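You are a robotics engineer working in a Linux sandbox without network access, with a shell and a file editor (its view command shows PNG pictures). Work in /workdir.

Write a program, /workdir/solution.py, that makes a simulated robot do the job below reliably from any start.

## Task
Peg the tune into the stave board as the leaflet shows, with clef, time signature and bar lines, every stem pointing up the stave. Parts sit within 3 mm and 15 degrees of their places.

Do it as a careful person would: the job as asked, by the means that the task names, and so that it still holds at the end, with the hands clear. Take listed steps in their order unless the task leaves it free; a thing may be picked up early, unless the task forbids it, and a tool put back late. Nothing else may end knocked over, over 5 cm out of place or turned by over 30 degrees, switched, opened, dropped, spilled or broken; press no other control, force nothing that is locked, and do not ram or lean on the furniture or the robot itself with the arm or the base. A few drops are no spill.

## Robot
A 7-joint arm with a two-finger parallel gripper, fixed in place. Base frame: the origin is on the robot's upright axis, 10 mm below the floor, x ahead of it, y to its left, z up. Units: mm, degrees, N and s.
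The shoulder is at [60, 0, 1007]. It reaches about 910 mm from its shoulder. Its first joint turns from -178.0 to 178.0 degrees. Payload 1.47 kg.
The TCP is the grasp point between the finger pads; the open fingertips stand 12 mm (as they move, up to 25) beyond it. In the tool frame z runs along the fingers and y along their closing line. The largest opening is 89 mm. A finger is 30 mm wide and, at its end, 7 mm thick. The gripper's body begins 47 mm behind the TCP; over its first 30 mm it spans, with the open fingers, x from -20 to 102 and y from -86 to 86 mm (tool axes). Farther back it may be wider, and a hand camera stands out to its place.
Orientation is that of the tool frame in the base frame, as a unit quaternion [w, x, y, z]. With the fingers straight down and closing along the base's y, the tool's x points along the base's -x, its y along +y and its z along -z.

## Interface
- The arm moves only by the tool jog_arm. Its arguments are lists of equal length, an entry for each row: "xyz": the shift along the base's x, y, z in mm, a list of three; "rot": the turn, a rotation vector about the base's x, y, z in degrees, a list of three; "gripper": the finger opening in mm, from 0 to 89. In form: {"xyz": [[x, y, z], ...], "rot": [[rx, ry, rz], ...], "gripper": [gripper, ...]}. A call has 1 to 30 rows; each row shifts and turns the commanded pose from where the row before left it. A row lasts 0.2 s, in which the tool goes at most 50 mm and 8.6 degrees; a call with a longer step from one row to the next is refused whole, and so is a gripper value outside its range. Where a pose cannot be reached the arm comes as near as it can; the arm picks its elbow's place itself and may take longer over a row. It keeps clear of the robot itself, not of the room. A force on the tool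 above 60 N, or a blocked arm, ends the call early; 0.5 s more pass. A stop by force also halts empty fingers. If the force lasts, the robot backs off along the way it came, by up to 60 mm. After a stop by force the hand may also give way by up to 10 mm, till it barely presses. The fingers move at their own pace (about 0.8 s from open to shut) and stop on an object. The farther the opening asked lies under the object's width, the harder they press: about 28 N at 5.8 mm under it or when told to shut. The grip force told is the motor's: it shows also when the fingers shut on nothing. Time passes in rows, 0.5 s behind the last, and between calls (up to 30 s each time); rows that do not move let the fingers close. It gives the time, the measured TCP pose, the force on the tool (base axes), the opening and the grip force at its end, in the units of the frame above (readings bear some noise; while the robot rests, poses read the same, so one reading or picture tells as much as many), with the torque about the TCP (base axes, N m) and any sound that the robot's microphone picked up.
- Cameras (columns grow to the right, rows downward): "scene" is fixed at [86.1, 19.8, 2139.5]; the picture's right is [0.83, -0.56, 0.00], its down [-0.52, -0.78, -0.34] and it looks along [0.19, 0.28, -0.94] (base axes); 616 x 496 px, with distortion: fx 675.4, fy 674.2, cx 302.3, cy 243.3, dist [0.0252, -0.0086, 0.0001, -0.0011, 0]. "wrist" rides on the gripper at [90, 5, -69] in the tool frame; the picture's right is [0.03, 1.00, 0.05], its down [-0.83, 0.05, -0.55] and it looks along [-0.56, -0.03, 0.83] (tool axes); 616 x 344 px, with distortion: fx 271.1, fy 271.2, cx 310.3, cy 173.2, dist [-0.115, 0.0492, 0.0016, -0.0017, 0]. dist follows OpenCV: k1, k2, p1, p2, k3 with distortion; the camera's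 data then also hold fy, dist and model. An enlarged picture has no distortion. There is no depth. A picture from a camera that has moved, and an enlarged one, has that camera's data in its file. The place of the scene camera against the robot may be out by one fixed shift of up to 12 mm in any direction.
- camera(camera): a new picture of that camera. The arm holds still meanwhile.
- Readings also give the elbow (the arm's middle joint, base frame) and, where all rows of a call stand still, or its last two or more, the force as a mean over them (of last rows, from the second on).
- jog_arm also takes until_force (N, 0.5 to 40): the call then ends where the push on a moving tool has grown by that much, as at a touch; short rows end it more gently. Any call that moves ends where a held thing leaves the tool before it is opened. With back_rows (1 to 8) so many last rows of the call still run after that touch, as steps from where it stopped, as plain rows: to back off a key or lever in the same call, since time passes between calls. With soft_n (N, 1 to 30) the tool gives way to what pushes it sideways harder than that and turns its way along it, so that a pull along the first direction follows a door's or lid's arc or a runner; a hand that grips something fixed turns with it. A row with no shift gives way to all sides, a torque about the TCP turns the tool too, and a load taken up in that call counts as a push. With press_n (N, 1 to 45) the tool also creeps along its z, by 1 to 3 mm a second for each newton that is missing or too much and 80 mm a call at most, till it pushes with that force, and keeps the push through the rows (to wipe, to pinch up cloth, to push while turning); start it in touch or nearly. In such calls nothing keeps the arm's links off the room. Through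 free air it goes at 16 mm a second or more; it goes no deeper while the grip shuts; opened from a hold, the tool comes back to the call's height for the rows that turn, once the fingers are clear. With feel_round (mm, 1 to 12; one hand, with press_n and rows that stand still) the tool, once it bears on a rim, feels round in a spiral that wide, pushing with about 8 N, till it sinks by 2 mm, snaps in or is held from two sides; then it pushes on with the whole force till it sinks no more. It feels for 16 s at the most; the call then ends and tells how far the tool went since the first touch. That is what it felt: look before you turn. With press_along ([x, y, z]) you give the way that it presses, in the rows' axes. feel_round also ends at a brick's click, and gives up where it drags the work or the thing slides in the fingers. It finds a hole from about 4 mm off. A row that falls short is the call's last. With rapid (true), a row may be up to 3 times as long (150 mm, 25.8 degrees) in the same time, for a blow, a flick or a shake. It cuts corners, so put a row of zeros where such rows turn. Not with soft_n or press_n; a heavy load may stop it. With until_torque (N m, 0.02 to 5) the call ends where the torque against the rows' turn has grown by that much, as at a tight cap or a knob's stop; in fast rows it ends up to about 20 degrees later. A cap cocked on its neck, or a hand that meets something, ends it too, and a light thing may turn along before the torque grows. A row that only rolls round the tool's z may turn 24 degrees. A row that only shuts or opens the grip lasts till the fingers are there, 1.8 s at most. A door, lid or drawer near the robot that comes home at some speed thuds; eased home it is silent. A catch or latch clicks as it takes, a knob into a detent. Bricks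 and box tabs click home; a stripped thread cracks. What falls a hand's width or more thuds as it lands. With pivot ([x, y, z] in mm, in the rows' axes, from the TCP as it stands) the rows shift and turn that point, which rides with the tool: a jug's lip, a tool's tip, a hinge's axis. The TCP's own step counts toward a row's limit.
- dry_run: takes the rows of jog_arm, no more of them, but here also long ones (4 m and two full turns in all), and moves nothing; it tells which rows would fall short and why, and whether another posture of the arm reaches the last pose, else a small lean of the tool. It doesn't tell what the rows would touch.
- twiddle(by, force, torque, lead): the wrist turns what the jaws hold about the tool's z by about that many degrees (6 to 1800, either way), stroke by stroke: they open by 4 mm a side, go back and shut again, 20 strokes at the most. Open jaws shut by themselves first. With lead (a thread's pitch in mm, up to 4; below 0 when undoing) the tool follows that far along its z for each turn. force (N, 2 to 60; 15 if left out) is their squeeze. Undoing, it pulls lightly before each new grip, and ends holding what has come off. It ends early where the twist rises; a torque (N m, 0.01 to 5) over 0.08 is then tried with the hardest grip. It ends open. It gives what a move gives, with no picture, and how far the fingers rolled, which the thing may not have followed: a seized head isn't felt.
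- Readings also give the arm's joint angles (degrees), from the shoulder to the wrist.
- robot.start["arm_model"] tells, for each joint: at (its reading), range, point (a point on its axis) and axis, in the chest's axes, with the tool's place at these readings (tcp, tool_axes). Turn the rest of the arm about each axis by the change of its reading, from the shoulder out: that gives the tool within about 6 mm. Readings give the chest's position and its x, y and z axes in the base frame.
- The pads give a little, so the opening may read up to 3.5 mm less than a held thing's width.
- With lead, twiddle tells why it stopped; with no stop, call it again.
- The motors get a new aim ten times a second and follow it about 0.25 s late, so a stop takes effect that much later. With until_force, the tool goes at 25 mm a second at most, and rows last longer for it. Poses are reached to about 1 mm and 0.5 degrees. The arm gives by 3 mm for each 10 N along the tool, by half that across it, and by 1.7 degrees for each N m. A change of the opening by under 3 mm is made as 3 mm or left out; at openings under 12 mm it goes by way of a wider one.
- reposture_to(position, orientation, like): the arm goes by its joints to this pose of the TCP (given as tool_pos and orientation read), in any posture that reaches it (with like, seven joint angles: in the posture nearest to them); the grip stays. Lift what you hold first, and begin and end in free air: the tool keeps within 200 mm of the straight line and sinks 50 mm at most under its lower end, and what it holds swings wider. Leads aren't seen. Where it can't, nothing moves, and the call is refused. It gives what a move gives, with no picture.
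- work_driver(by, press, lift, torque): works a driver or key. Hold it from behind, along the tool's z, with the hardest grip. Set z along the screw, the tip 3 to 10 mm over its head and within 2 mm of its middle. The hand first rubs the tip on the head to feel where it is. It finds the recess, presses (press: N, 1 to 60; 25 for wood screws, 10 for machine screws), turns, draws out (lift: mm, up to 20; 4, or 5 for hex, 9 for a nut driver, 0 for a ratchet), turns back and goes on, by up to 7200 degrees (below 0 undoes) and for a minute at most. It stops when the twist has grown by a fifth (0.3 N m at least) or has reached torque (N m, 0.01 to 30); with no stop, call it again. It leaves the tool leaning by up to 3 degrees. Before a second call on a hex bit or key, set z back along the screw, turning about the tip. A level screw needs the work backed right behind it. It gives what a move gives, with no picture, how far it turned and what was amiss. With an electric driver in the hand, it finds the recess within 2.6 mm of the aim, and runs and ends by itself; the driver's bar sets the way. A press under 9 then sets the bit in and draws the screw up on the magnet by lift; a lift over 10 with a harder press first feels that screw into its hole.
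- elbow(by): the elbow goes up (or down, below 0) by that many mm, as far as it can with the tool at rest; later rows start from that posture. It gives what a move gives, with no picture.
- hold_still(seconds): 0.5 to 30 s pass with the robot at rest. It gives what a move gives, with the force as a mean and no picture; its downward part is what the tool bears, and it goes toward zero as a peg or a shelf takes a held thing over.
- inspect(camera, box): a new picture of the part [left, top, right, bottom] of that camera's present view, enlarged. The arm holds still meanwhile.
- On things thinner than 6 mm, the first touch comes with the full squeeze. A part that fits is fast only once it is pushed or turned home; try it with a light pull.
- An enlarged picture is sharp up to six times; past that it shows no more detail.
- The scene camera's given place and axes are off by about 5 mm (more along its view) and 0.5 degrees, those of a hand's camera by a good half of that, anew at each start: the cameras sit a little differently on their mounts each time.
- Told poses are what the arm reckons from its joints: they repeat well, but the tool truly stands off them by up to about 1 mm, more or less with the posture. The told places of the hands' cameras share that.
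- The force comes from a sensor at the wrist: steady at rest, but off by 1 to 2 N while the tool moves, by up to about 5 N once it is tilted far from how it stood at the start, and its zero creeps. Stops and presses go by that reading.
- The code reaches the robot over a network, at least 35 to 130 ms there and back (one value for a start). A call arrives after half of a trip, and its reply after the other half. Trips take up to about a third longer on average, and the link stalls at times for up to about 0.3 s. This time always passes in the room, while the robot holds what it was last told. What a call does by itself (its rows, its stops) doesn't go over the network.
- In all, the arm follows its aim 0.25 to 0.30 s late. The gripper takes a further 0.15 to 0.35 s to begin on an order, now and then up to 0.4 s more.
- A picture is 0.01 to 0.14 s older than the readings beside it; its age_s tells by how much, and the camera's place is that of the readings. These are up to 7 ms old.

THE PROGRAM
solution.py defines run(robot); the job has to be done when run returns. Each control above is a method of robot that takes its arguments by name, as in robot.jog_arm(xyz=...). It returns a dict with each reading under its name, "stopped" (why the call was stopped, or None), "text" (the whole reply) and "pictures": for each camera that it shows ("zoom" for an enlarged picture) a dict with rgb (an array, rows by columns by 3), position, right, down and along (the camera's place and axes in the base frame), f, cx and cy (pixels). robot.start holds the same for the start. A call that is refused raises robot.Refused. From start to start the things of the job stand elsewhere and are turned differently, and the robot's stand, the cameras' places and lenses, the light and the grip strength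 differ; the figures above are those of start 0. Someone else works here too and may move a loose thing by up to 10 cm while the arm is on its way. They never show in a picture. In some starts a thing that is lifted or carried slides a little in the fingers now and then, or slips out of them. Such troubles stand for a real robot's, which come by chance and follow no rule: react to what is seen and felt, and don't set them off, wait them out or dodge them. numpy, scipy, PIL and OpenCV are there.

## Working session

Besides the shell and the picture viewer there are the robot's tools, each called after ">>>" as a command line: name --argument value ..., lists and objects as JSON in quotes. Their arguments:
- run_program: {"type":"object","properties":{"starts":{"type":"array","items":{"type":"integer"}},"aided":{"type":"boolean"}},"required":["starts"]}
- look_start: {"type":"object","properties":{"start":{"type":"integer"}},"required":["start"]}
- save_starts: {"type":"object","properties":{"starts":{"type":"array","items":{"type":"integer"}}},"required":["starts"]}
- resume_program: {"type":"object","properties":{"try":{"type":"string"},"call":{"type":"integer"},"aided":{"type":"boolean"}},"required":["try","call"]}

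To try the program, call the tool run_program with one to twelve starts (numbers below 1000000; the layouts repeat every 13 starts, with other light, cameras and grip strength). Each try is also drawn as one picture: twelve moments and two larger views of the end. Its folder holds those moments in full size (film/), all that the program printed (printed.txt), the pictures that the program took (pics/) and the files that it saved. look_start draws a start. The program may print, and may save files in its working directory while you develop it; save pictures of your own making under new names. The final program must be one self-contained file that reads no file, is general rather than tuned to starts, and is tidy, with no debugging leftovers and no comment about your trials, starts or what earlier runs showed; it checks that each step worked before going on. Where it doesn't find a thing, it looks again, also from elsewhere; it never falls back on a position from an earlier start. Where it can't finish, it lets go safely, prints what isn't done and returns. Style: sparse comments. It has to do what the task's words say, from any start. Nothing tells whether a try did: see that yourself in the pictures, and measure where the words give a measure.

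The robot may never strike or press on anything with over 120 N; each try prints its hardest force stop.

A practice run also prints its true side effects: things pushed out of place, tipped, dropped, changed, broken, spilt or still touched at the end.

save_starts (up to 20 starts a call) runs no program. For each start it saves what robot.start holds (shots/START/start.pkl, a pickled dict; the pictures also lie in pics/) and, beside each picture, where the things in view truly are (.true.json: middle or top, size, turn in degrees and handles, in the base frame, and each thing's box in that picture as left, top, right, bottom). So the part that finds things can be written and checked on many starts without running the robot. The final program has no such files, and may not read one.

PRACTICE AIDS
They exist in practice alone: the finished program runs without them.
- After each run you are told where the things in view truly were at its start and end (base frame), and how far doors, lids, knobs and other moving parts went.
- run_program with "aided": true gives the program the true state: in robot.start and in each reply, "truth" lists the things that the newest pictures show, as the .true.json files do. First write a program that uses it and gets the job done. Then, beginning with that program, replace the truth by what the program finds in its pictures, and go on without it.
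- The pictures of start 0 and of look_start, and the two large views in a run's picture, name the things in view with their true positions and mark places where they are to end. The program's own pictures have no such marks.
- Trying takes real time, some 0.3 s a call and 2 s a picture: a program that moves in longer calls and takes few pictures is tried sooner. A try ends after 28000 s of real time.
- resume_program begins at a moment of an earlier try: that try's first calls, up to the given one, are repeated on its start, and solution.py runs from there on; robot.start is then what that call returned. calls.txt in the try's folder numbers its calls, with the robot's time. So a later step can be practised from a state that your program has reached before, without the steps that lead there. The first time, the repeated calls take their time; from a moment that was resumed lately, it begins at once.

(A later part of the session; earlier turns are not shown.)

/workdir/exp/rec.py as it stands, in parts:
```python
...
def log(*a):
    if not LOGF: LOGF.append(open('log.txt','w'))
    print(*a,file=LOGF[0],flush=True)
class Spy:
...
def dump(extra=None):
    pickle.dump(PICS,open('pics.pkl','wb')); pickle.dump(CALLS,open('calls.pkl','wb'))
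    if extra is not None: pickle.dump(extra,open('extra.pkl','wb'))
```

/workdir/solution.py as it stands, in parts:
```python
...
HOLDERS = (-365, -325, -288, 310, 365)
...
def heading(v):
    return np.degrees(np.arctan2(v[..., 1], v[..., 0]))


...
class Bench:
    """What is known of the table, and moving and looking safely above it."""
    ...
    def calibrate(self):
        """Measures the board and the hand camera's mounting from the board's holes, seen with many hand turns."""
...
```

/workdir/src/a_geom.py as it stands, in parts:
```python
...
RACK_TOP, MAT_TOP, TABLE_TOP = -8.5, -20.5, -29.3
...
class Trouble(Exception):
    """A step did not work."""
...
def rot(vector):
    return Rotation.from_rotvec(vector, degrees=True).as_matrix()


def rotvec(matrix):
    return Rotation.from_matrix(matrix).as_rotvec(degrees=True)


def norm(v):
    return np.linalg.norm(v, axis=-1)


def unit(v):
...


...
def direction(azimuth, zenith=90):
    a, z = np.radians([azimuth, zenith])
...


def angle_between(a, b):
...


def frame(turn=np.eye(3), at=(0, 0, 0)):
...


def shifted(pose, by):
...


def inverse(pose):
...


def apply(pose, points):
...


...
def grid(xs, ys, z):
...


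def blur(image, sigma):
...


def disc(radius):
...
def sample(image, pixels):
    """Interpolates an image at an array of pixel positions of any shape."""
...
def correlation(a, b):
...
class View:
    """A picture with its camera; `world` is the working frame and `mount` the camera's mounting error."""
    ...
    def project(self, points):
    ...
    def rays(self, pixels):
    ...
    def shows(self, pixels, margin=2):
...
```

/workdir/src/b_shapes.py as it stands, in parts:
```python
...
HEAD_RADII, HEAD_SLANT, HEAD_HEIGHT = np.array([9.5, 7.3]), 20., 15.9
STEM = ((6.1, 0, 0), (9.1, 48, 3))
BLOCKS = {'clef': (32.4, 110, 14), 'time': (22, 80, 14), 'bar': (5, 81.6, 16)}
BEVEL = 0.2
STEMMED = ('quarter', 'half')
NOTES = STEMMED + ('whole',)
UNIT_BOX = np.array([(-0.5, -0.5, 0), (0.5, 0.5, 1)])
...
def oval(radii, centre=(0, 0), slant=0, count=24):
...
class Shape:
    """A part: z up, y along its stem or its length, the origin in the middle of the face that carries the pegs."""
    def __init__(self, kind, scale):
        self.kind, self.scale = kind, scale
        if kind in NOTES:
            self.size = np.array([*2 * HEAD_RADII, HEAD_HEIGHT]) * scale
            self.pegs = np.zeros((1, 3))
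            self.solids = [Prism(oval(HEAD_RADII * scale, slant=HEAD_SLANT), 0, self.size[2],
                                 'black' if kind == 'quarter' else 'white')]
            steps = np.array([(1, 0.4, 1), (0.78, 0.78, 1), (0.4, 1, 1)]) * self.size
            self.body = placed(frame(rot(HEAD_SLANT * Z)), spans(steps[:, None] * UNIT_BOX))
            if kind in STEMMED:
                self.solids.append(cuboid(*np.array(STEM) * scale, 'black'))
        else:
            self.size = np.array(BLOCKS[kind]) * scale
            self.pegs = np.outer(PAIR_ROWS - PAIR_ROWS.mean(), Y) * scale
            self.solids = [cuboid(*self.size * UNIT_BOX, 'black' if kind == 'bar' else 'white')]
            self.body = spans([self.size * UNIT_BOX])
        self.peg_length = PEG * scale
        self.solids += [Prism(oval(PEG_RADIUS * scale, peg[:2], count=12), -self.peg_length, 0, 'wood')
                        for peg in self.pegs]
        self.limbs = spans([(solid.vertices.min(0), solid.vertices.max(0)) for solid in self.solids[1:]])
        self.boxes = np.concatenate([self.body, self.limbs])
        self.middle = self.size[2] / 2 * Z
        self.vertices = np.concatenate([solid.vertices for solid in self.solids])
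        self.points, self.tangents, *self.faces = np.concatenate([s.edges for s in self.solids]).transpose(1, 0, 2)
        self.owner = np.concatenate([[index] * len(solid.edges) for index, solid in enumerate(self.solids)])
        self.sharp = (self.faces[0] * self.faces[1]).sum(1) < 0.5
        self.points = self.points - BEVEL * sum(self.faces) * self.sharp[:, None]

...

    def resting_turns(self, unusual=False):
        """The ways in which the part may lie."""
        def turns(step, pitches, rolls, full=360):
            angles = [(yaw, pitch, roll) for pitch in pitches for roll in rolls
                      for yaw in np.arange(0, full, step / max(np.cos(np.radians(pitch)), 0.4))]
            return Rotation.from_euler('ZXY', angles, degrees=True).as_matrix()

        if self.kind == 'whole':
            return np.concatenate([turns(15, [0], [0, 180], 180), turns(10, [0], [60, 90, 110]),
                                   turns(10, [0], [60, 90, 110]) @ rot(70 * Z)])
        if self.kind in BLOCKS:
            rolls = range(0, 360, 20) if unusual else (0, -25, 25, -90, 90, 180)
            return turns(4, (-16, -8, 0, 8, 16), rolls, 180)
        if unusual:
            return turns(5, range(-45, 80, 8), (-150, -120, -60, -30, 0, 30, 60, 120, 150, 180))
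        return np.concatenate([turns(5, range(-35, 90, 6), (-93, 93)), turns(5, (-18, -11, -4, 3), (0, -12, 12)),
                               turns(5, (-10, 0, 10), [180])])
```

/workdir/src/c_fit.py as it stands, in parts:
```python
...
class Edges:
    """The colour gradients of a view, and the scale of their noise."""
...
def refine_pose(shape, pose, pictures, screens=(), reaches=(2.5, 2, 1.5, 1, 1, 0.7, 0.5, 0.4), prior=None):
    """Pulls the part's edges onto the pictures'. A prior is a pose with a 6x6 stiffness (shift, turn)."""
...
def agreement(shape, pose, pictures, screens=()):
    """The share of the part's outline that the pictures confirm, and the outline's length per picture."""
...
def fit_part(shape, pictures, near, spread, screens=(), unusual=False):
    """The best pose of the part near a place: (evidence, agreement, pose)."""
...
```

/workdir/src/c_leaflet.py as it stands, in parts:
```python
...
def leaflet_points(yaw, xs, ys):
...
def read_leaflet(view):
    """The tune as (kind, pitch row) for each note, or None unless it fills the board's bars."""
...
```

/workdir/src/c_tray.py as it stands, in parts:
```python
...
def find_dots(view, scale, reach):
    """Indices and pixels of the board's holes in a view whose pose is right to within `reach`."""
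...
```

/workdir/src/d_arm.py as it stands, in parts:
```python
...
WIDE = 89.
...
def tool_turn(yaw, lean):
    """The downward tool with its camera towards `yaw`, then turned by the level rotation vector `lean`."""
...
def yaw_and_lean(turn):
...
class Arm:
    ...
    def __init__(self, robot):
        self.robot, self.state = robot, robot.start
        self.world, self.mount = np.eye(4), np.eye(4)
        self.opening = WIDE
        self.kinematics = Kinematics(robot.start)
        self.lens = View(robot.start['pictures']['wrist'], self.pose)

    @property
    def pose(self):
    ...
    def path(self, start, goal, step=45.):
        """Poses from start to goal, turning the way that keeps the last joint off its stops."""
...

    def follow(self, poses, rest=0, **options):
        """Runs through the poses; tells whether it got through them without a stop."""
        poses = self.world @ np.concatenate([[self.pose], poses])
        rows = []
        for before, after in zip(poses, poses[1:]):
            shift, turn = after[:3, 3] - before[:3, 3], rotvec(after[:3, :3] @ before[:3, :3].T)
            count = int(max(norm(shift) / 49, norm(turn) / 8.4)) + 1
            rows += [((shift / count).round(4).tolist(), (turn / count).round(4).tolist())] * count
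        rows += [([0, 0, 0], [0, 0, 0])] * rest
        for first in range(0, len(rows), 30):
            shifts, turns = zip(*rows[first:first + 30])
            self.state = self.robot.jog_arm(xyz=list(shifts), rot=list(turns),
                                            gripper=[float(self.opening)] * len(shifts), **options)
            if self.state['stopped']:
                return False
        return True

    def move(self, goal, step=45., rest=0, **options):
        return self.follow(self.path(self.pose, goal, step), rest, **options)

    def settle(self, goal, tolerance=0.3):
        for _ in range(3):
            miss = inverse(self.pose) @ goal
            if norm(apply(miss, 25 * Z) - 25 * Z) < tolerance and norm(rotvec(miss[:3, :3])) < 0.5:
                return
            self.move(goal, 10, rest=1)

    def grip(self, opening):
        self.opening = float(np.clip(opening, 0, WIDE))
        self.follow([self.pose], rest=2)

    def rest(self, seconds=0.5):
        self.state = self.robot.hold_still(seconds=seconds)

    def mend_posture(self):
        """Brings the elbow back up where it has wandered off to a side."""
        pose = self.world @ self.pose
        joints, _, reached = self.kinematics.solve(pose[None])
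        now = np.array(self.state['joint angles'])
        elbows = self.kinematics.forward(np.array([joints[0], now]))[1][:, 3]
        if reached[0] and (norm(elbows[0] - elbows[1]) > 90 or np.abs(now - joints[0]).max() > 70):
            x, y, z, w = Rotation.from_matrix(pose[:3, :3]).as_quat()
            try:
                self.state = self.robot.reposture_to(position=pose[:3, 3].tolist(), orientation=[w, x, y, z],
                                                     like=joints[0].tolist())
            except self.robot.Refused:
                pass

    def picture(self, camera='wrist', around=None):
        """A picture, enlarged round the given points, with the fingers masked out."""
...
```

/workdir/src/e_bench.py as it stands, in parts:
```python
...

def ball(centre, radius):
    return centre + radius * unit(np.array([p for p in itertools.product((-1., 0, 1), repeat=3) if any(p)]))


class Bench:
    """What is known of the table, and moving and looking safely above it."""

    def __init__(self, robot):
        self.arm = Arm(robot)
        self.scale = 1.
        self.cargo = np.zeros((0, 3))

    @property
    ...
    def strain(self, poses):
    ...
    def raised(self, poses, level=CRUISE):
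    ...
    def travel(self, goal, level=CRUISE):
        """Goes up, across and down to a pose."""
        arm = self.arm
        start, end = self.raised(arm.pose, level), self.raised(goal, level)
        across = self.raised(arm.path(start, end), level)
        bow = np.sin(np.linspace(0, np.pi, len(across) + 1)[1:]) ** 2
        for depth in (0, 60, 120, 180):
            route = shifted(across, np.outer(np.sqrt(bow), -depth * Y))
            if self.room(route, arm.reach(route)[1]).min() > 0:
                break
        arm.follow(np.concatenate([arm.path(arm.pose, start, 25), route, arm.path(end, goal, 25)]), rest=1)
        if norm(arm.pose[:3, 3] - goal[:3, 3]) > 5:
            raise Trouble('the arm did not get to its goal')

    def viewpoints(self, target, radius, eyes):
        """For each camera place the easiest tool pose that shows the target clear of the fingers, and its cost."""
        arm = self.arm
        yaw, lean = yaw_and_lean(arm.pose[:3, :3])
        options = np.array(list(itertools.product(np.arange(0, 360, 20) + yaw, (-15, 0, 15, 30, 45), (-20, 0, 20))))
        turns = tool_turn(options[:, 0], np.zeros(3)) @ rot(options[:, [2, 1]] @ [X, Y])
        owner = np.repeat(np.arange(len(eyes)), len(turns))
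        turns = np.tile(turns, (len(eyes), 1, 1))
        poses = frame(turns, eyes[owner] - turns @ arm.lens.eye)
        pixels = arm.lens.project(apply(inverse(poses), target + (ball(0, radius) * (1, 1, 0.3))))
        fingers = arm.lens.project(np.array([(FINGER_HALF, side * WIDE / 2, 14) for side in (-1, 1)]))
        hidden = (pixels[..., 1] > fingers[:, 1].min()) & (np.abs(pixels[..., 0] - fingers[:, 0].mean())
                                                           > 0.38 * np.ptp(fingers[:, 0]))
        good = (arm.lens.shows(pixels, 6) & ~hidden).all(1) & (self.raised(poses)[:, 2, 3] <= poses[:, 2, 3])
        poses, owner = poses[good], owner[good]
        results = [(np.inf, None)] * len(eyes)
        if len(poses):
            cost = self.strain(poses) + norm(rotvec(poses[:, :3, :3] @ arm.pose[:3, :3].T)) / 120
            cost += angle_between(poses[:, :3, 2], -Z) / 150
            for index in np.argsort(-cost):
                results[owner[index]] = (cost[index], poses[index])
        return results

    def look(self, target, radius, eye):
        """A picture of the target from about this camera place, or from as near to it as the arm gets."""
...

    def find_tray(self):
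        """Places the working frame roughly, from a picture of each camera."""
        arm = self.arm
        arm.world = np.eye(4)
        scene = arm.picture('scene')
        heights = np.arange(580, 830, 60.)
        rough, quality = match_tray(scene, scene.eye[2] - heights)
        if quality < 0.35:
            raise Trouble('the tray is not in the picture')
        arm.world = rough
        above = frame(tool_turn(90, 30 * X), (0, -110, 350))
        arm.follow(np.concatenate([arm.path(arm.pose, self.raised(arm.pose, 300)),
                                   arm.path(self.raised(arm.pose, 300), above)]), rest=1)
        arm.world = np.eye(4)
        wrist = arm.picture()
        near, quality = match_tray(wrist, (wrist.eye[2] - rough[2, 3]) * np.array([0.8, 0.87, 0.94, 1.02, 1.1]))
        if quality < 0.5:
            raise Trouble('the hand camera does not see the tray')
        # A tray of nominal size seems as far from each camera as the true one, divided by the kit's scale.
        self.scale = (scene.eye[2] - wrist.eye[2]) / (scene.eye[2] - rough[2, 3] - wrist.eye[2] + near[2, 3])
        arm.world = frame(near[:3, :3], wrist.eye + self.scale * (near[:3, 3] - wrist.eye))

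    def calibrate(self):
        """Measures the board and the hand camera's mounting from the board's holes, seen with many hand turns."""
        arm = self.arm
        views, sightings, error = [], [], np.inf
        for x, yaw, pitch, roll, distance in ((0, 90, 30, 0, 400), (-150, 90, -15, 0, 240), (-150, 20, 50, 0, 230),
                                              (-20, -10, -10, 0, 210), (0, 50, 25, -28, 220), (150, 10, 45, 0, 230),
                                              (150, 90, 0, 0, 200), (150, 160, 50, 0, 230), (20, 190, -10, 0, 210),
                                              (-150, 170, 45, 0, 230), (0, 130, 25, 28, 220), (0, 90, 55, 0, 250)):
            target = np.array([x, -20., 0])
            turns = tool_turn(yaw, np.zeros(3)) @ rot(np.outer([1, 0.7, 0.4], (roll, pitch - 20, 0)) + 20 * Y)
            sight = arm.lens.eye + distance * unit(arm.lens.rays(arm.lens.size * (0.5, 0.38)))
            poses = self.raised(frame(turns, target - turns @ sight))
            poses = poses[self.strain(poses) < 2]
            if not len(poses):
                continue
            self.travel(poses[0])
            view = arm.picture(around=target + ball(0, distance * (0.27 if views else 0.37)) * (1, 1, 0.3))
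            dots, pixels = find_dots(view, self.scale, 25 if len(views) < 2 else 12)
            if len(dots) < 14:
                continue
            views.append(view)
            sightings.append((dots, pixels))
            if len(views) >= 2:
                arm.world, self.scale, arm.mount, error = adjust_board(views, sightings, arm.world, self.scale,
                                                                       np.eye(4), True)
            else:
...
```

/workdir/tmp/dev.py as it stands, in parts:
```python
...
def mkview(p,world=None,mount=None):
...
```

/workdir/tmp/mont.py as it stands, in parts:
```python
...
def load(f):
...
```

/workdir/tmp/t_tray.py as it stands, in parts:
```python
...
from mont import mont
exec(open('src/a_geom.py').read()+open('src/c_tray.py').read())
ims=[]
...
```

View /workdir/tmp/m1.png

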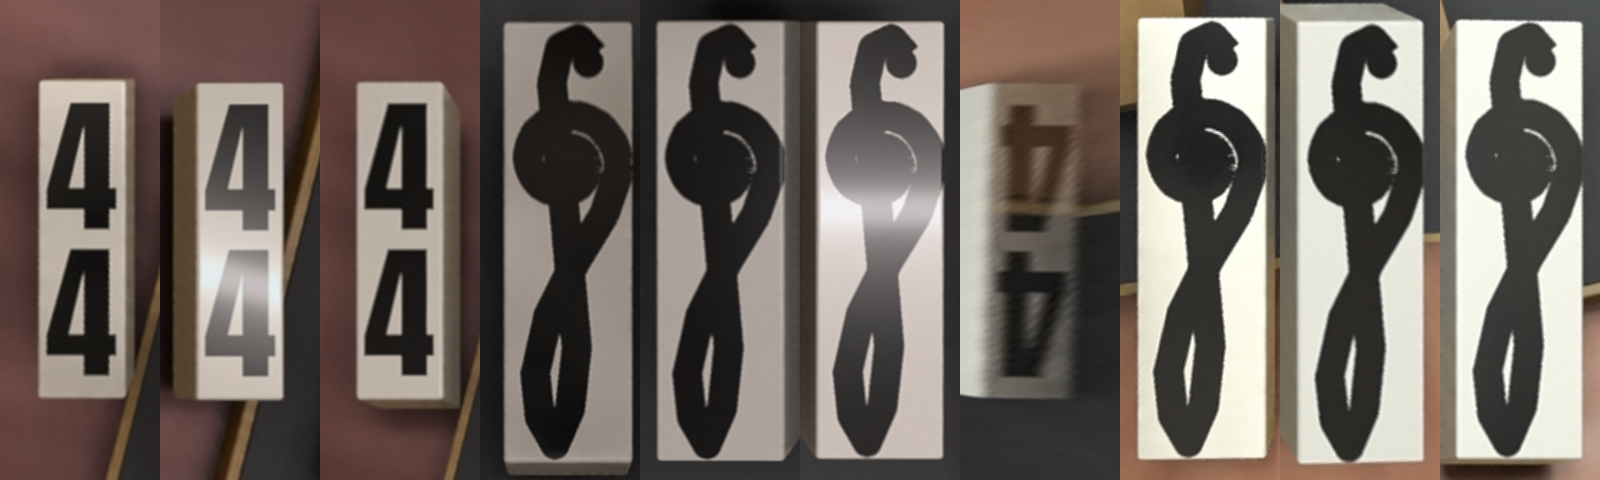

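```bash
cd /workdir && python3 - <<'E'
s=open('src/b_shapes.py').read()
s=s.replace("STEM = (","RING_DEPTH, HOLLOW_RADII = 2., np.array([7., 4.7])\nSTEM = (")
s=s.replace("BEVEL = 0.2\n","""FOUR = np.array([(3.6, 5.5), (3.6, 31.5), (1, 31.5), (-6, 11), (6, 11)])
GLYPHS = {'time': [FOUR, FOUR - (0, 37)],
          'clef': [np.array([(-5, -44), (-2, -50), (3.5, -44), (3.5, -35), (0, 7), (-2.5, 26), (3, 51), (8.5, 34),
                             (5, 19), (-9, -7), (-12, -20), (-7, -30), (3, -32), (10, -22), (5, -12), (-4, -14),
                             (-4, -24)])]}
BEVEL = 0.2
""")
old=s[s.index("        self.points, self.tangents, *self.faces"):s.index("    def resting_turns")]
new='''        edges = [solid.edges for solid in self.solids] + [self.ring_edges()]
        self.points, self.tangents, *self.faces = np.concatenate(edges).transpose(1, 0, 2)
        self.owner = np.repeat(np.arange(len(edges)), [len(group) for group in edges])
        self.painted, self.owner = self.owner == len(self.solids), self.owner % len(self.solids)
        self.sharp = (self.faces[0] * self.faces[1]).sum(1) < 0.5
        self.points = self.points - BEVEL * sum(self.faces) * self.sharp[:, None]

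    def head_oval(self, radii, depth):
        """Points round the head, `depth` under its top."""
        return np.insert(oval(radii, slant=HEAD_SLANT), 2, HEAD_HEIGHT - depth, 1) * self.scale

    def ring_edges(self):
        """The borders of the black ring that caps a white note."""
        edges = []
        for points, on_top in ((self.head_oval(HOLLOW_RADII, 0), 1), (self.head_oval(HEAD_RADII, RING_DEPTH), 0)):
            tangents = unit(np.roll(points, -1, 0) - np.roll(points, 1, 0))
            faces = np.where(on_top, Z, np.cross(tangents, Z))
            edges.append(np.stack([points, tangents, faces, faces], 1))
        return np.concatenate(edges)[:None if self.kind in RINGED else 0]

    def outline(self, eyes):
        """Which edge points stand out, and which lie on a mere crease, for eyes in the part's frame."""
        one, other = [eyes @ face.T > (self.points * face).sum(1) for face in self.faces]
        return one ^ other | one & self.painted, one & other & self.sharp

'''
s=s.replace(old,new).replace("STEMMED = ('quarter', 'half')\n","STEMMED, RINGED = ('quarter', 'half'), ('half', 'whole')\n")
open('src/b_shapes.py','w').write(s)

s=open('src/c_fit.py').read()
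s+='''

def ring_contrast(shape, pose, pictures):
    """How much lighter a note's head is than the place of a white note's ring."""
    middle = (HEAD_RADII + HOLLOW_RADII) / 2
    white = np.concatenate([shape.head_oval(0.6 * HOLLOW_RADII, 0), shape.head_oval(HEAD_RADII, 2.5 * RING_DEPTH)])
    black = np.concatenate([shape.head_oval(middle, 0), shape.head_oval(HEAD_RADII, RING_DEPTH / 2)])
    faces = np.where(white[:, 2:] > black[:, 2:] - 0.1, Z, unit(black * (1, 1, 0)))
    steps = [[0]]
    for view in (edges.view for edges in pictures):
        pixels = view.project(apply(pose, np.array([white, black])))
        seen = view.shows(pixels).all(0) & (faces @ unit(apply(inverse(pose), view.eye)) > 0.35)
        steps.append(np.subtract(*sample(view.grey, pixels))[seen])
    return np.median(np.concatenate(steps))


def glyph_match(shape, pose, pictures):
    """How well the print on a block's top fits: as posed, and turned by half a turn."""
    half = (np.array(BLOCKS[shape.kind][:2]) / 2 - 1).astype(int)
    template = np.ones(2 * half[::-1] + 1, np.float32)
    cv2.polylines(template, [np.round(stroke + half).astype(np.int32) for stroke in GLYPHS[shape.kind]], False, 0, 5)
    top = grid(*(np.arange(-n, n + 1) * shape.scale for n in half), shape.size[2])
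    matches = [(0, 0)]
    for view in (edges.view for edges in pictures):
        pixels = view.project(apply(pose, top))
        seen = view.shows(pixels)
        if seen.mean() > 0.6 and unit(apply(inverse(pose), view.eye) - shape.size * Z)[2] > 0.25:
            matches.append([correlation(sample(view.grey, pixels)[seen], blur(np.rot90(template, k), 1)[seen])
                            for k in (0, 2)])
    return max(matches, key=max)
'''
open('src/c_fit.py','w').write(s)

s=open('src/c_tray.py').read()
s+='''

def find_blobs(views):
    """Places where something lies that is no straight edge of the furniture, the plainest first."""
    step = 2.
    points = grid(np.arange(-640, 640, step), np.arange(-340, 150, step), MAT_TOP + 8)
    maps = np.full((len(views) + 1,) + points.shape[:2], -1, np.float32)
    for view, scores in zip(views, maps):
        pixels = view.project(points)
        seen = view.shows(pixels)
        if not seen.any():
            continue
        window = ndimage.find_objects(seen.astype(int))[0]
        plan = np.where(seen[..., None], sample(blur(view.log, 1.2), pixels), np.nan)[window]
        oddness = []
        for axis in (0, 1):
            padded = np.pad(plan, [(24 * (axis == k),) * 2 for k in range(3)], constant_values=np.nan)
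            around = np.sort(np.lib.stride_tricks.sliding_window_view(padded, 49, axis)[..., ::2])
            median = np.take_along_axis(around, np.isfinite(around).sum(-1, keepdims=True) // 2, -1)[..., 0]
            oddness.append(np.nan_to_num(np.abs(plan - median).mean(2)))
        odd = np.minimum(np.minimum(*oddness), 0.45) / 0.45
        scores[window] = np.where(seen[window], cv2.dilate(blur(odd, 2.5), disc(2)), -1)
    second, best = np.sort(maps, 0)[-2:]
    scores = blur(np.where(second < 0, 0.6 * best, np.sqrt(np.abs(best * second))).clip(0), 1.5)
    peaks = (scores == cv2.dilate(scores, disc(8))) & (scores > 0.08)
    order = np.argsort(-scores[peaks])
    return points[peaks][order], scores[peaks][order]
'''
open('src/c_tray.py','w').write(s)

s=open('src/e_bench.py').read()
i,j=s.index("    def viewpoints("),s.index("    def find_tray(")
s=s[:i]+'''    def look(self, points, offset, yaw=None):
        """A picture of the points, from about this offset from their middle or as near to it as the arm gets."""
        arm = self.arm
        target = (points.min(0) + points.max(0)) / 2
        inward = unit((apply(inverse(arm.world), arm.kinematics.points[0]) - target) * (1, 1, 0))
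        detours = np.array([0 * Z, 40 * Z, 60 * inward, 70 * Z - 60 * inward, 130 * inward + 30 * Z,
                            220 * inward + 40 * Z, 330 * inward + 40 * Z])
        yaws = yaw_and_lean(arm.pose[:3, :3])[0] + np.arange(0, 360, 30) if yaw is None else yaw + np.arange(-30, 31, 15)
        detours, yaws = np.repeat(detours, len(yaws), 0), np.tile(yaws, len(detours))
        sight = unit(arm.lens.rays(arm.lens.size * (0.5, 0.31)))
        upright = rot(unit(np.cross(sight, Z)) * angle_between(sight, Z))
        offsets = offset + detours
        turns = tool_turn(yaws, unit(np.cross(Z, offsets)) * angle_between(Z, offsets)[:, None]) @ upright
        poses = self.raised(frame(turns, target + offsets - turns @ arm.lens.eye))
        costs = self.strain(poses) + norm(detours) / 35
        if yaw is None:
            costs += norm(rotvec(turns @ arm.pose[:3, :3].T)) / 120 + angle_between(turns[:, :, 2], -Z) / 150
        else:
            costs += np.abs(yaws - yaw) / 10
        if not np.isfinite(costs.min()):
            raise Trouble('there is no viewpoint within reach')
        arm.opening = WIDE
        self.travel(poses[costs.argmin()])
        return arm.picture(around=points)

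'''+s[j:]
i,j=s.index("        for x, yaw, pitch, roll, distance in"),s.index("            dots, pixels = find_dots(view")
s=s[:i]+'''        for x, yaw, side, zenith, distance in ((0, 90, 180, 8, 400), (-150, 90, 0, 35, 240), (-150, 20, 180, 28, 230),
                                               (-20, -10, 0, 33, 210), (0, 50, 90, 28, 220), (150, 10, 180, 24, 230),
                                               (150, 90, 0, 22, 200), (150, 160, 180, 28, 230), (20, 190, 0, 33, 210),
                                               (-150, 170, 180, 24, 230), (0, 130, -90, 28, 220), (0, 90, 180, 34, 250)):
            view = self.look(patch((x, -20, 0), distance * (0.27 if views else 0.35)),
                             distance * direction(yaw + side, zenith), yaw)
'''+s[j:]
i,j=s.index("def ball("),s.index("class Bench")
s=s[:i]+'''def patch(centre, radii):
    return centre + np.insert(oval(radii, count=12), 2, 0, 1)


'''+s[j:]
s=s.replace('''        if norm(arm.pose[:3, 3] - goal[:3, 3]) > 5:
            raise Trouble('the arm did not get to its goal')
''','''        if norm(arm.pose[:3, 3] - goal[:3, 3]) > 5:
            raise Trouble('the arm did not get to its goal')
''')
s=s.replace('''        self.travel(poses[costs.argmin()])
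''','''        self.travel(poses[costs.argmin()])
        arm.mend_posture()
''')
open('src/e_bench.py','w').write(s)

s=open('src/d_arm.py').read()
s=s.replace('''        self.lens = View(robot.start['pictures']['wrist'], self.pose)
''','''        self.lens = View(robot.start['pictures']['wrist'], self.pose)
        self.lag = np.zeros(3)
''')
i,j=s.index("    def follow("),s.index("    def rest(")
s=s[:i]+'''    def follow(self, poses, rest=0, **options):
        """Runs through the poses; tells whether it got through them without a stop.

        Rows add to the commanded pose, which lies `lag` from the measured one.
        """
        poses = np.concatenate([[shifted(self.world @ self.pose, self.lag)], self.world @ poses])
        rows = []
        for before, after in zip(poses, poses[1:]):
            shift, turn = after[:3, 3] - before[:3, 3], rotvec(after[:3, :3] @ before[:3, :3].T)
            count = int(max(norm(shift) / 49, norm(turn) / 8.4)) + 1
            rows += [((shift / count).round(4).tolist(), (turn / count).round(4).tolist())] * count
        done = self.jog(rows + [([0, 0, 0], [0, 0, 0])] * rest, **options)
        miss = poses[-1, :3, 3] - self.state['tool_pos']
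        self.lag = 0.5 * miss * (done and norm(miss) < 4)
        return done

    def jog(self, rows, **options):
        for first in range(0, len(rows), 30):
            shifts, turns = zip(*rows[first:first + 30])
            self.state = self.robot.jog_arm(xyz=list(shifts), rot=list(turns),
                                            gripper=[float(self.opening)] * len(shifts), **options)
            if self.state['stopped']:
                return False
        return True

    def move(self, goal, step=45., rest=0, **options):
        return self.follow(self.path(self.pose, goal, step), rest, **options)

    def settle(self, goal, tolerance=0.6):
        for _ in range(3):
            if norm(apply(self.pose, 25 * Z) - apply(goal, 25 * Z)) < tolerance:
                break
            if not self.move(goal, 3, rest=1, until_force=6):
                return False
        return True

    def grip(self, opening):
        self.opening = float(np.clip(opening, 0, WIDE))
        self.jog([([0, 0, 0], [0, 0, 0])] * 3)

'''+s[j:]
s=s.replace('''            except self.robot.Refused:
                pass
''','''                self.lag = np.zeros(3)
            except self.robot.Refused:
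                pass
''')
open('src/d_arm.py','w').write(s)
E
cat > tmp/t_ring.py <<'E'
exec(open('/workdir/tmp/dev.py').read())
fits=pickle.load(open('tmp/fits.pkl','rb')); D={}; items=[]
for run,i,kind,pose,world,s,mount,sh in fits:
    if run not in D: D[run]=load(f'runs/{run}/pics.pkl')
    pics=[Edges(mkview(p,world,mount)) for p in D[run] if p['tag'][0]=='part' and p['tag'][1]==i]
    shp=Shape(kind,s)
    if kind in RINGED:
        ev,sh2,pose=fit_part(shp,pics,apply(pose,shp.middle),10); items.append((kind,s,pose,pics)); print(kind,'%.2f %.2f'%(sh,sh2),pose[:3,3],'contrast %.2f'%ring_contrast(shp,pose,pics))
    elif kind=='quarter': print('%.2f'%ring_contrast(shp,pose,pics),end=' ')
    elif kind in GLYPHS: print(kind,np.round(glyph_match(shp,pose,pics),2))
def score(p):
    global RING_DEPTH,HOLLOW_RADII
    RING_DEPTH,HOLLOW_RADII=p[0],np.array(p[1:]); t=[]
    for kind,s,pose,pics in items:
        shp=Shape(kind,s); t.append(agreement(shp,refine_pose(shp,pose,pics,(),(.7,.5,.4)),pics)[0])
    return -np.mean(t)
r=minimize(score,[2,7,4.7],method='Nelder-Mead',options={'maxfev':40}); print(r.x,r.fun)
E
python3 tmp/t_ring.py
```

```text
0.03 whole 0.53 0.63 [-307.74 -246.49  -17.36] contrast 1.49
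time [0.88 0.46]
0.01 0.00 0.01 half 0.80 0.80 [ -96.93 -250.25  -12.66] contrast 1.09
-0.01 -0.04 half 0.61 0.63 [ 214.51 -107.64  -10.49] contrast 1.56
clef [0.4  0.93]
0.03 0.01 0.01 half 0.79 0.78 [-402.26 -172.19  -19.11] contrast 1.27
0.03 whole 0.69 0.78 [-343.98  -92.56   -9.62] contrast 1.47
time [0 0]
0.03 0.04 -0.02 -0.03 -0.00 half 0.63 0.64 [307.88  31.87 -10.25] contrast 1.23
-0.02 clef [0.41 0.93]
time [0 0]
-0.01 whole 0.71 0.78 [-394.14  -51.8   -17.16] contrast 1.51
-0.00 -0.01 0.02 0.01 half 0.74 0.75 [  11.94 -217.42   -9.47] contrast 1.56
-0.25 clef [0.4  0.94]
0.00 half 0.74 0.75 [ 383.45 -147.01  -17.73] contrast 1.25
-0.01 [2.43 7.24 4.72] -0.7382181626471315
```

```bash
cd /workdir && sed -i 's/RING_DEPTH, HOLLOW_RADII = 2., np.array(\[7., 4.7\])/RING_DEPTH, HOLLOW_RADII = 2.4, np.array([7.2, 4.7])/' src/b_shapes.py && cat > exp/e5.py <<'E'
def run(robot):
    spy=Spy(robot); b=Bench(spy); spy.bench=b; arm=b.arm
    try:
        spy.tag='tray'; b.find_tray()
        spy.tag='calib'; b.calibrate(); log('fine',arm.world[:3,3],heading(arm.world[:3,0]),b.scale,arm.mount[:3,3],rotvec(arm.mount[:3,:3]),arm.state['time_s'])
        spy.tag='leaf'
        for off in ((0,-290,340),(90,-300,290),(-90,-260,380)):
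            v=b.look(leaflet_points(0,(-290,290),(0,300)).reshape(-1,3),np.array(off),90); t=read_leaflet(v); log(v.eye,t and ' '.join(k[0]+str(r) for k,r in t))
        spy.tag='survey'; views=[]
        for y,xs in ((5,(-450,-290,-100,100,290,450)),(-185,(450,290,100,-100,-290,-450))):
            for x in xs:
                views.append(b.look(patch((x,y,-20),(215,115)),np.array([-.15*x,0,340]),90))
        places,scores=find_blobs(views); log(np.c_[places[:,:2],scores][:40])
        places=np.concatenate([[(x*b.scale,-20*b.scale,-8) for x in HOLDERS],places[:34]]); chosen=[]
        for c in places:
            if all(norm(c-d)>32 for d in chosen): chosen.append(c)
        for i,c in sorted(enumerate(chosen[:24]),key=lambda e:e[1][0]):
            spy.tag=('spot',i,c)
            for az in (90,210,330):
                try: b.look(patch(c,62),230*direction(az,27))
                except Trouble as e: log('trouble',e,c,az)
    except Exception: traceback.print_exc()
    finally: dump()
E
cat src/*.py exp/rec.py exp/e5.py > solution.py
```

```text
(no output)
```

>>> run_program --starts '[1,2,6,7,8,9,10,12,17]' --aided true

```text
start 1: the program ran to its end; ended at 347 s after 212 calls; force stops 0; side effects: none; picture: runs/009_start1/film.png
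truly, at the start (base frame, mm): quarter note middle [221.0, 678.0, 740.0], turned -149.0 degrees; quarter note middle [247.0, 252.0, 741.0], turned 3.0 degrees; quarter note middle [47.0, 489.0, 744.0], turned -178.0 degrees; quarter note middle [482.0, 220.0, 740.0], turned -59.0 degrees; half note middle [448.0, 16.0, 732.0], turned 31.0 degrees; half note middle [144.0, 417.0, 745.0], turned -42.0 degrees; quarter note middle [325.0, 206.0, 745.0], turned 10.0 degrees; quarter note middle [384.0, 130.0, 744.0], turned -7.0 degrees; quarter note middle [386.0, 77.0, 732.0], turned -71.0 degrees; quarter note middle [538.0, -28.0, 740.0], turned 99.0 degrees; whole note middle [140.0, 655.0, 735.0], turned 122.0 degrees; treble clef middle [625.0, 153.0, 745.0], turned 130.0 degrees; time signature middle [160.0, 550.0, 743.0], turned -160.0 degrees; bar line middle [226.0, 604.0, 746.0], turned 131.0 degrees; bar line middle [249.0, 577.0, 746.0], turned 131.0 degrees; bar line middle [659.0, 114.0, 746.0], turned 131.0 degrees
truly, at the end (base frame, mm): quarter note middle [221.0, 678.0, 740.0], turned -149.0 degrees; quarter note middle [247.0, 252.0, 741.0], turned 3.0 degrees; quarter note middle [47.0, 489.0, 744.0], turned -178.0 degrees; quarter note middle [482.0, 220.0, 740.0], turned -59.0 degrees; half note middle [448.0, 16.0, 732.0], turned 31.0 degrees; half note middle [144.0, 417.0, 745.0], turned -42.0 degrees; quarter note middle [325.0, 206.0, 745.0], turned 10.0 degrees; quarter note middle [384.0, 130.0, 744.0], turned -7.0 degrees; quarter note middle [386.0, 77.0, 732.0], turned -71.0 degrees; quarter note middle [538.0, -28.0, 740.0], turned 99.0 degrees; whole note middle [140.0, 655.0, 735.0], turned 122.0 degrees; treble clef middle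 [625.0, 153.0, 745.0], turned 130.0 degrees; time signature middle [160.0, 550.0, 743.0], turned -160.0 degrees; bar line middle [226.0, 604.0, 746.0], turned 131.0 degrees; bar line middle [249.0, 577.0, 746.0], turned 131.0 degrees; bar line middle [659.0, 114.0, 746.0], turned 131.0 degrees

start 2: the program ran to its end; ended at 330 s after 208 calls; force stops 0; side effects: none; picture: runs/009_start2/film.png
truly, at the start (base frame, mm): quarter note middle [236.0, 603.0, 738.0], turned -41.0 degrees; quarter note middle [403.0, 181.0, 738.0], turned -62.0 degrees; quarter note middle [121.0, 507.0, 742.0], turned -157.0 degrees; quarter note middle [456.0, 39.0, 729.0], turned -28.0 degrees; half note middle [826.0, 92.0, 730.0], turned 135.0 degrees; half note middle [184.0, 426.0, 738.0], turned -3.0 degrees; quarter note middle [344.0, 416.0, 743.0], turned 153.0 degrees; quarter note middle [765.0, 4.0, 729.0], turned 174.0 degrees; quarter note middle [533.0, 159.0, 743.0], turned 109.0 degrees; quarter note middle [589.0, -25.0, 743.0], turned 4.0 degrees; whole note middle [122.0, 546.0, 742.0], turned -121.0 degrees; treble clef middle [702.0, 117.0, 743.0], turned 128.0 degrees; time signature middle [380.0, 670.0, 741.0], turned -77.0 degrees; bar line middle [316.0, 609.0, 744.0], turned 128.0 degrees; bar line middle [339.0, 580.0, 744.0], turned 128.0 degrees; bar line middle [736.0, 74.0, 744.0], turned -14.0 degrees
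truly, at the end (base frame, mm): quarter note middle [236.0, 603.0, 738.0], turned -41.0 degrees; quarter note middle [403.0, 181.0, 738.0], turned -62.0 degrees; quarter note middle [121.0, 507.0, 742.0], turned -157.0 degrees; quarter note middle [456.0, 39.0, 729.0], turned -28.0 degrees; half note middle [826.0, 92.0, 730.0], turned 135.0 degrees; half note middle [184.0, 426.0, 738.0], turned -3.0 degrees; quarter note middle [344.0, 416.0, 743.0], turned 153.0 degrees; quarter note middle [765.0, 4.0, 729.0], turned 174.0 degrees; quarter note middle [533.0, 159.0, 743.0], turned 109.0 degrees; quarter note middle [589.0, -25.0, 743.0], turned 4.0 degrees; whole note middle [122.0, 546.0, 742.0], turned -121.0 degrees; treble clef middle [702.0, 117.0, 743.0], turned 128.0 degrees; time signature middle [380.0, 670.0, 741.0], turned -77.0 degrees; bar line middle [316.0, 609.0, 744.0], turned 128.0 degrees; bar line middle [339.0, 580.0, 744.0], turned 128.0 degrees; bar line middle [736.0, 74.0, 744.0], turned -14.0 degrees

start 6: the program ran to its end; ended at 390 s after 219 calls; force stops 0; side effects: none; picture: runs/009_start6/film.png
truly, at the start (base frame, mm): quarter note middle [480.0, 379.0, 730.0], turned -25.0 degrees; quarter note middle [299.0, 41.0, 721.0], turned 86.0 degrees; quarter note middle [342.0, 229.0, 730.0], turned -106.0 degrees; quarter note middle [312.0, -34.0, 724.0], turned -82.0 degrees; half note middle [401.0, -230.0, 735.0], turned 108.0 degrees; half note middle [460.0, 442.0, 721.0], turned -70.0 degrees; quarter note middle [269.0, -299.0, 734.0], turned 151.0 degrees; quarter note middle [282.0, -122.0, 714.0], turned 59.0 degrees; quarter note middle [434.0, -135.0, 723.0], turned -88.0 degrees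; quarter note middle [357.0, -338.0, 735.0], turned -11.0 degrees; whole note middle [457.0, 209.0, 733.0], turned -45.0 degrees; treble clef middle [497.0, -306.0, 734.0], turned 84.0 degrees; time signature middle [361.0, 403.0, 723.0], turned -53.0 degrees; bar line middle [561.0, 318.0, 735.0], turned 84.0 degrees; bar line middle [557.0, 282.0, 735.0], turned -96.0 degrees; bar line middle [486.0, -374.0, 735.0], turned -123.0 degrees
truly, at the end (base frame, mm): quarter note middle [480.0, 379.0, 730.0], turned -25.0 degrees; quarter note middle [299.0, 41.0, 721.0], turned 86.0 degrees; quarter note middle [342.0, 229.0, 730.0], turned -106.0 degrees; quarter note middle [312.0, -34.0, 724.0], turned -82.0 degrees; half note middle [401.0, -230.0, 735.0], turned 108.0 degrees; half note middle [460.0, 442.0, 721.0], turned -70.0 degrees; quarter note middle [269.0, -299.0, 734.0], turned 151.0 degrees; quarter note middle [282.0, -122.0, 714.0], turned 59.0 degrees; quarter note middle [434.0, -135.0, 723.0], turned -88.0 degrees; quarter note middle [357.0, -338.0, 735.0], turned -11.0 degrees; whole note middle [457.0, 209.0, 733.0], turned -45.0 degrees; treble clef middle [497.0, -306.0, 734.0], turned 84.0 degrees; time signature middle [361.0, 403.0, 723.0], turned -53.0 degrees; bar line middle [561.0, 318.0, 735.0], turned 84.0 degrees; bar line middle [557.0, 282.0, 735.0], turned -96.0 degrees; bar line middle [486.0, -374.0, 735.0], turned -123.0 degrees

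start 7: the program ran to its end; ended at 349 s after 210 calls; force stops 0; side effects: none; picture: runs/009_start7/film.png
truly, at the start (base frame, mm): quarter note middle [218.0, 797.0, 720.0], turned 5.0 degrees; quarter note middle [283.0, 573.0, 731.0], turned -64.0 degrees; quarter note middle [109.0, 539.0, 722.0], turned -64.0 degrees; quarter note middle [297.0, 535.0, 731.0], turned -13.0 degrees; half note middle [631.0, 116.0, 722.0], turned -140.0 degrees; half note middle [281.0, 352.0, 731.0], turned -7.0 degrees; quarter note middle [534.0, 37.0, 722.0], turned 108.0 degrees; quarter note middle [208.0, 420.0, 727.0], turned 25.0 degrees; quarter note middle [435.0, 211.0, 731.0], turned 160.0 degrees; quarter note middle [476.0, 120.0, 723.0], turned 25.0 degrees; whole note middle [159.0, 760.0, 726.0], turned 150.0 degrees; treble clef middle [639.0, 272.0, 735.0], turned 132.0 degrees; time signature middle [105.0, 712.0, 729.0], turned 132.0 degrees; bar line middle [244.0, 714.0, 736.0], turned 132.0 degrees; bar line middle [267.0, 688.0, 736.0], turned 132.0 degrees; bar line middle [673.0, 233.0, 736.0], turned -18.0 degrees
truly, at the end (base frame, mm): quarter note middle [218.0, 797.0, 720.0], turned 5.0 degrees; quarter note middle [283.0, 573.0, 731.0], turned -64.0 degrees; quarter note middle [109.0, 539.0, 722.0], turned -64.0 degrees; quarter note middle [297.0, 535.0, 731.0], turned -13.0 degrees; half note middle [631.0, 116.0, 722.0], turned -140.0 degrees; half note middle [281.0, 352.0, 731.0], turned -7.0 degrees; quarter note middle [534.0, 37.0, 722.0], turned 108.0 degrees; quarter note middle [208.0, 420.0, 727.0], turned 25.0 degrees; quarter note middle [435.0, 211.0, 731.0], turned 160.0 degrees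; quarter note middle [476.0, 120.0, 723.0], turned 25.0 degrees; whole note middle [159.0, 760.0, 726.0], turned 150.0 degrees; treble clef middle [639.0, 272.0, 735.0], turned 132.0 degrees; time signature middle [105.0, 712.0, 729.0], turned 132.0 degrees; bar line middle [244.0, 714.0, 736.0], turned 132.0 degrees; bar line middle [267.0, 688.0, 736.0], turned 132.0 degrees; bar line middle [673.0, 233.0, 736.0], turned -18.0 degrees

start 8: the program ran to its end; ended at 328 s after 208 calls; force stops 0; side effects: none; picture: runs/009_start8/film.png
truly, at the start (base frame, mm): quarter note middle [80.0, 546.0, 739.0], turned -147.0 degrees; quarter note middle [297.0, 417.0, 733.0], turned -26.0 degrees; quarter note middle [283.0, 333.0, 744.0], turned -42.0 degrees; quarter note middle [329.0, 193.0, 731.0], turned 56.0 degrees; half note middle [637.0, 64.0, 731.0], turned 153.0 degrees; half note middle [243.0, 677.0, 739.0], turned 157.0 degrees; quarter note middle [145.0, 315.0, 730.0], turned 109.0 degrees; quarter note middle [485.0, 224.0, 733.0], turned -52.0 degrees; quarter note middle [394.0, 149.0, 734.0], turned 19.0 degrees; quarter note middle [545.0, 154.0, 744.0], turned 103.0 degrees; whole note middle [116.0, 375.0, 734.0], turned 69.0 degrees; treble clef middle [642.0, 205.0, 743.0], turned 138.0 degrees; time signature middle [145.0, 702.0, 733.0], turned -79.0 degrees; bar line middle [190.0, 605.0, 744.0], turned 138.0 degrees; bar line middle [217.0, 582.0, 744.0], turned 138.0 degrees; bar line middle [681.0, 170.0, 744.0], turned 138.0 degrees
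truly, at the end (base frame, mm): quarter note middle [80.0, 546.0, 739.0], turned -147.0 degrees; quarter note middle [297.0, 417.0, 733.0], turned -26.0 degrees; quarter note middle [283.0, 333.0, 744.0], turned -42.0 degrees; quarter note middle [329.0, 193.0, 731.0], turned 56.0 degrees; half note middle [637.0, 64.0, 731.0], turned 153.0 degrees; half note middle [243.0, 677.0, 739.0], turned 157.0 degrees; quarter note middle [145.0, 315.0, 730.0], turned 109.0 degrees; quarter note middle [485.0, 224.0, 733.0], turned -52.0 degrees; quarter note middle [394.0, 149.0, 734.0], turned 19.0 degrees; quarter note middle [545.0, 154.0, 744.0], turned 103.0 degrees; whole note middle [116.0, 375.0, 734.0], turned 69.0 degrees; treble clef middle [642.0, 205.0, 743.0], turned 138.0 degrees; time signature middle [145.0, 702.0, 733.0], turned -79.0 degrees; bar line middle [190.0, 605.0, 744.0], turned 138.0 degrees; bar line middle [217.0, 582.0, 744.0], turned 138.0 degrees; bar line middle [681.0, 170.0, 744.0], turned 138.0 degrees

start 9: the program ran to its end; ended at 418 s after 226 calls; force stops 0; side effects: none; picture: runs/009_start9/film.png
truly, at the start (base frame, mm): quarter note middle [-18.0, 517.0, 736.0], turned 39.0 degrees; quarter note middle [-18.0, 615.0, 730.0], turned 3.0 degrees; quarter note middle [233.0, 242.0, 730.0], turned 156.0 degrees; quarter note middle [75.0, 396.0, 733.0], turned 36.0 degrees; half note middle [439.0, 234.0, 742.0], turned 142.0 degrees; half note middle [122.0, 510.0, 739.0], turned -38.0 degrees; quarter note middle [145.0, 328.0, 731.0], turned 60.0 degrees; quarter note middle [428.0, 57.0, 724.0], turned 121.0 degrees; quarter note middle [571.0, 74.0, 733.0], turned -13.0 degrees; quarter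 note middle [327.0, 131.0, 730.0], turned 145.0 degrees; whole note middle [11.0, 546.0, 742.0], turned 44.0 degrees; treble clef middle [586.0, 213.0, 743.0], turned 138.0 degrees; time signature middle [75.0, 684.0, 733.0], turned 77.0 degrees; bar line middle [149.0, 606.0, 744.0], turned 138.0 degrees; bar line middle [174.0, 583.0, 744.0], turned 138.0 degrees; bar line middle [627.0, 156.0, 742.0], turned 140.0 degrees
truly, at the end (base frame, mm): quarter note middle [-18.0, 517.0, 736.0], turned 39.0 degrees; quarter note middle [-18.0, 615.0, 730.0], turned 3.0 degrees; quarter note middle [233.0, 242.0, 730.0], turned 156.0 degrees; quarter note middle [75.0, 396.0, 733.0], turned 36.0 degrees; half note middle [439.0, 234.0, 742.0], turned 142.0 degrees; half note middle [122.0, 510.0, 739.0], turned -38.0 degrees; quarter note middle [145.0, 328.0, 731.0], turned 60.0 degrees; quarter note middle [428.0, 57.0, 724.0], turned 121.0 degrees; quarter note middle [571.0, 74.0, 733.0], turned -13.0 degrees; quarter note middle [327.0, 131.0, 730.0], turned 145.0 degrees; whole note middle [11.0, 546.0, 742.0], turned 44.0 degrees; treble clef middle [586.0, 213.0, 743.0], turned 138.0 degrees; time signature middle [75.0, 684.0, 733.0], turned 77.0 degrees; bar line middle [149.0, 606.0, 744.0], turned 138.0 degrees; bar line middle [174.0, 583.0, 744.0], turned 138.0 degrees; bar line middle [627.0, 156.0, 742.0], turned 140.0 degrees

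start 10: the program ran to its end; ended at 346 s after 208 calls; force stops 0; side effects: none; picture: runs/009_start10/film.png
truly, at the start (base frame, mm): quarter note middle [8.0, 521.0, 731.0], turned 73.0 degrees; quarter note middle [-31.0, 592.0, 740.0], turned -55.0 degrees; quarter note middle [236.0, 345.0, 743.0], turned -134.0 degrees; quarter note middle [93.0, 642.0, 743.0], turned 167.0 degrees; half note middle [502.0, 108.0, 731.0], turned -50.0 degrees; quarter note middle [271.0, 289.0, 731.0], turned 61.0 degrees; quarter note middle [412.0, 171.0, 731.0], turned 173.0 degrees; quarter note middle [566.0, 131.0, 739.0], turned 108.0 degrees; quarter note middle [680.0, 200.0, 731.0], turned -147.0 degrees; whole note middle [323.0, 275.0, 734.0], turned -38.0 degrees; treble clef middle [602.0, 305.0, 743.0], turned 138.0 degrees; time signature middle [58.0, 713.0, 733.0], turned 166.0 degrees; bar line middle [160.0, 696.0, 744.0], turned 138.0 degrees; bar line middle [186.0, 674.0, 744.0], turned 138.0 degrees; bar line middle [625.0, 277.0, 743.0], turned 141.0 degrees; stave tune work board middle [355.0, 462.0, 732.0], turned -42.0 degrees
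truly, at the end (base frame, mm): quarter note middle [8.0, 521.0, 731.0], turned 73.0 degrees; quarter note middle [-31.0, 592.0, 740.0], turned -55.0 degrees; quarter note middle [236.0, 345.0, 743.0], turned -134.0 degrees; quarter note middle [93.0, 642.0, 743.0], turned 167.0 degrees; half note middle [502.0, 108.0, 731.0], turned -50.0 degrees; half note middle [167.0, 592.0, 743.0], turned 22.0 degrees; quarter note middle [271.0, 289.0, 731.0], turned 61.0 degrees; quarter note middle [412.0, 171.0, 731.0], turned 173.0 degrees; quarter note middle [566.0, 131.0, 739.0], turned 108.0 degrees; quarter note middle [680.0, 200.0, 731.0], turned -147.0 degrees; whole note middle [323.0, 275.0, 734.0], turned -38.0 degrees; treble clef middle [602.0, 305.0, 743.0], turned 138.0 degrees; time signature middle [58.0, 713.0, 733.0], turned 166.0 degrees; bar line middle [160.0, 696.0, 744.0], turned 138.0 degrees; bar line middle [186.0, 674.0, 744.0], turned 138.0 degrees; bar line middle [625.0, 277.0, 743.0], turned 141.0 degrees

start 12: the program ran to its end; ended at 351 s after 210 calls; force stops 0; side effects: none; picture: runs/009_start12/film.png
truly, at the start (base frame, mm): quarter note middle [299.0, 701.0, 736.0], turned -131.0 degrees; quarter note middle [126.0, 461.0, 736.0], turned 136.0 degrees; quarter note middle [282.0, 450.0, 741.0], turned 102.0 degrees; quarter note middle [347.0, 328.0, 742.0], turned -44.0 degrees; half note middle [518.0, 268.0, 736.0], turned -52.0 degrees; half note middle [174.0, 767.0, 731.0], turned 156.0 degrees; quarter note middle [380.0, 222.0, 736.0], turned -17.0 degrees; quarter note middle [246.0, 353.0, 741.0], turned -5.0 degrees; quarter note middle [656.0, 26.0, 727.0], turned 162.0 degrees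; quarter note middle [820.0, 190.0, 731.0], turned -56.0 degrees; whole note middle [302.0, 294.0, 740.0], turned -83.0 degrees; treble clef middle [669.0, 222.0, 741.0], turned 136.0 degrees; time signature middle [69.0, 554.0, 740.0], turned -152.0 degrees; bar line middle [236.0, 650.0, 740.0], turned 134.0 degrees; bar line middle [246.0, 631.0, 742.0], turned 136.0 degrees; bar line middle [708.0, 184.0, 742.0], turned 106.0 degrees
truly, at the end (base frame, mm): quarter note middle [299.0, 701.0, 736.0], turned -131.0 degrees; quarter note middle [126.0, 461.0, 736.0], turned 136.0 degrees; quarter note middle [282.0, 450.0, 741.0], turned 102.0 degrees; quarter note middle [347.0, 328.0, 742.0], turned -44.0 degrees; half note middle [518.0, 268.0, 736.0], turned -52.0 degrees; half note middle [174.0, 767.0, 731.0], turned 156.0 degrees; quarter note middle [380.0, 222.0, 736.0], turned -17.0 degrees; quarter note middle [246.0, 353.0, 741.0], turned -5.0 degrees; quarter note middle [656.0, 26.0, 727.0], turned 162.0 degrees; quarter note middle [820.0, 190.0, 731.0], turned -56.0 degrees; whole note middle [302.0, 294.0, 740.0], turned -83.0 degrees; treble clef middle [669.0, 222.0, 741.0], turned 136.0 degrees; time signature middle [69.0, 554.0, 740.0], turned -152.0 degrees; bar line middle [236.0, 650.0, 740.0], turned 134.0 degrees; bar line middle [246.0, 631.0, 742.0], turned 136.0 degrees; bar line middle [708.0, 184.0, 742.0], turned 106.0 degrees

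start 17: the program ran to its end; ended at 345 s after 213 calls; force stops 0; side effects: none; picture: runs/009_start17/film.png
truly, at the start (base frame, mm): quarter note middle [159.0, 520.0, 734.0], turned -144.0 degrees; quarter note middle [133.0, 623.0, 730.0], turned 76.0 degrees; quarter note middle [314.0, 524.0, 735.0], turned 124.0 degrees; quarter note middle [320.0, 411.0, 737.0], turned -46.0 degrees; half note middle [769.0, 110.0, 721.0], turned -179.0 degrees; half note middle [295.0, 816.0, 730.0], turned -168.0 degrees; quarter note middle [384.0, 257.0, 718.0], turned 71.0 degrees; quarter note middle [496.0, 54.0, 721.0], turned 45.0 degrees; quarter note middle [514.0, 272.0, 730.0], turned 120.0 degrees; quarter note middle [634.0, 69.0, 730.0], turned -125.0 degrees; whole note middle [447.0, 195.0, 733.0], turned 64.0 degrees; treble clef middle [702.0, 200.0, 734.0], turned -51.0 degrees; time signature middle [380.0, 762.0, 732.0], turned -95.0 degrees; bar line middle [308.0, 697.0, 735.0], turned 128.0 degrees; bar line middle [331.0, 668.0, 735.0], turned 128.0 degrees; bar line middle [736.0, 157.0, 735.0], turned 97.0 degrees
truly, at the end (base frame, mm): quarter note middle [159.0, 520.0, 734.0], turned -144.0 degrees; quarter note middle [133.0, 623.0, 730.0], turned 76.0 degrees; quarter note middle [314.0, 524.0, 735.0], turned 124.0 degrees; quarter note middle [320.0, 411.0, 737.0], turned -46.0 degrees; half note middle [769.0, 110.0, 721.0], turned -179.0 degrees; half note middle [295.0, 816.0, 730.0], turned -168.0 degrees; quarter note middle [384.0, 257.0, 718.0], turned 71.0 degrees; quarter note middle [496.0, 54.0, 721.0], turned 45.0 degrees; quarter note middle [514.0, 272.0, 730.0], turned 120.0 degrees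; quarter note middle [634.0, 69.0, 730.0], turned -125.0 degrees; whole note middle [447.0, 195.0, 733.0], turned 64.0 degrees; treble clef middle [702.0, 200.0, 734.0], turned -51.0 degrees; time signature middle [380.0, 762.0, 732.0], turned -95.0 degrees; bar line middle [308.0, 697.0, 735.0], turned 128.0 degrees; bar line middle [331.0, 668.0, 735.0], turned 128.0 degrees; bar line middle [736.0, 157.0, 735.0], turned 97.0 degrees
```

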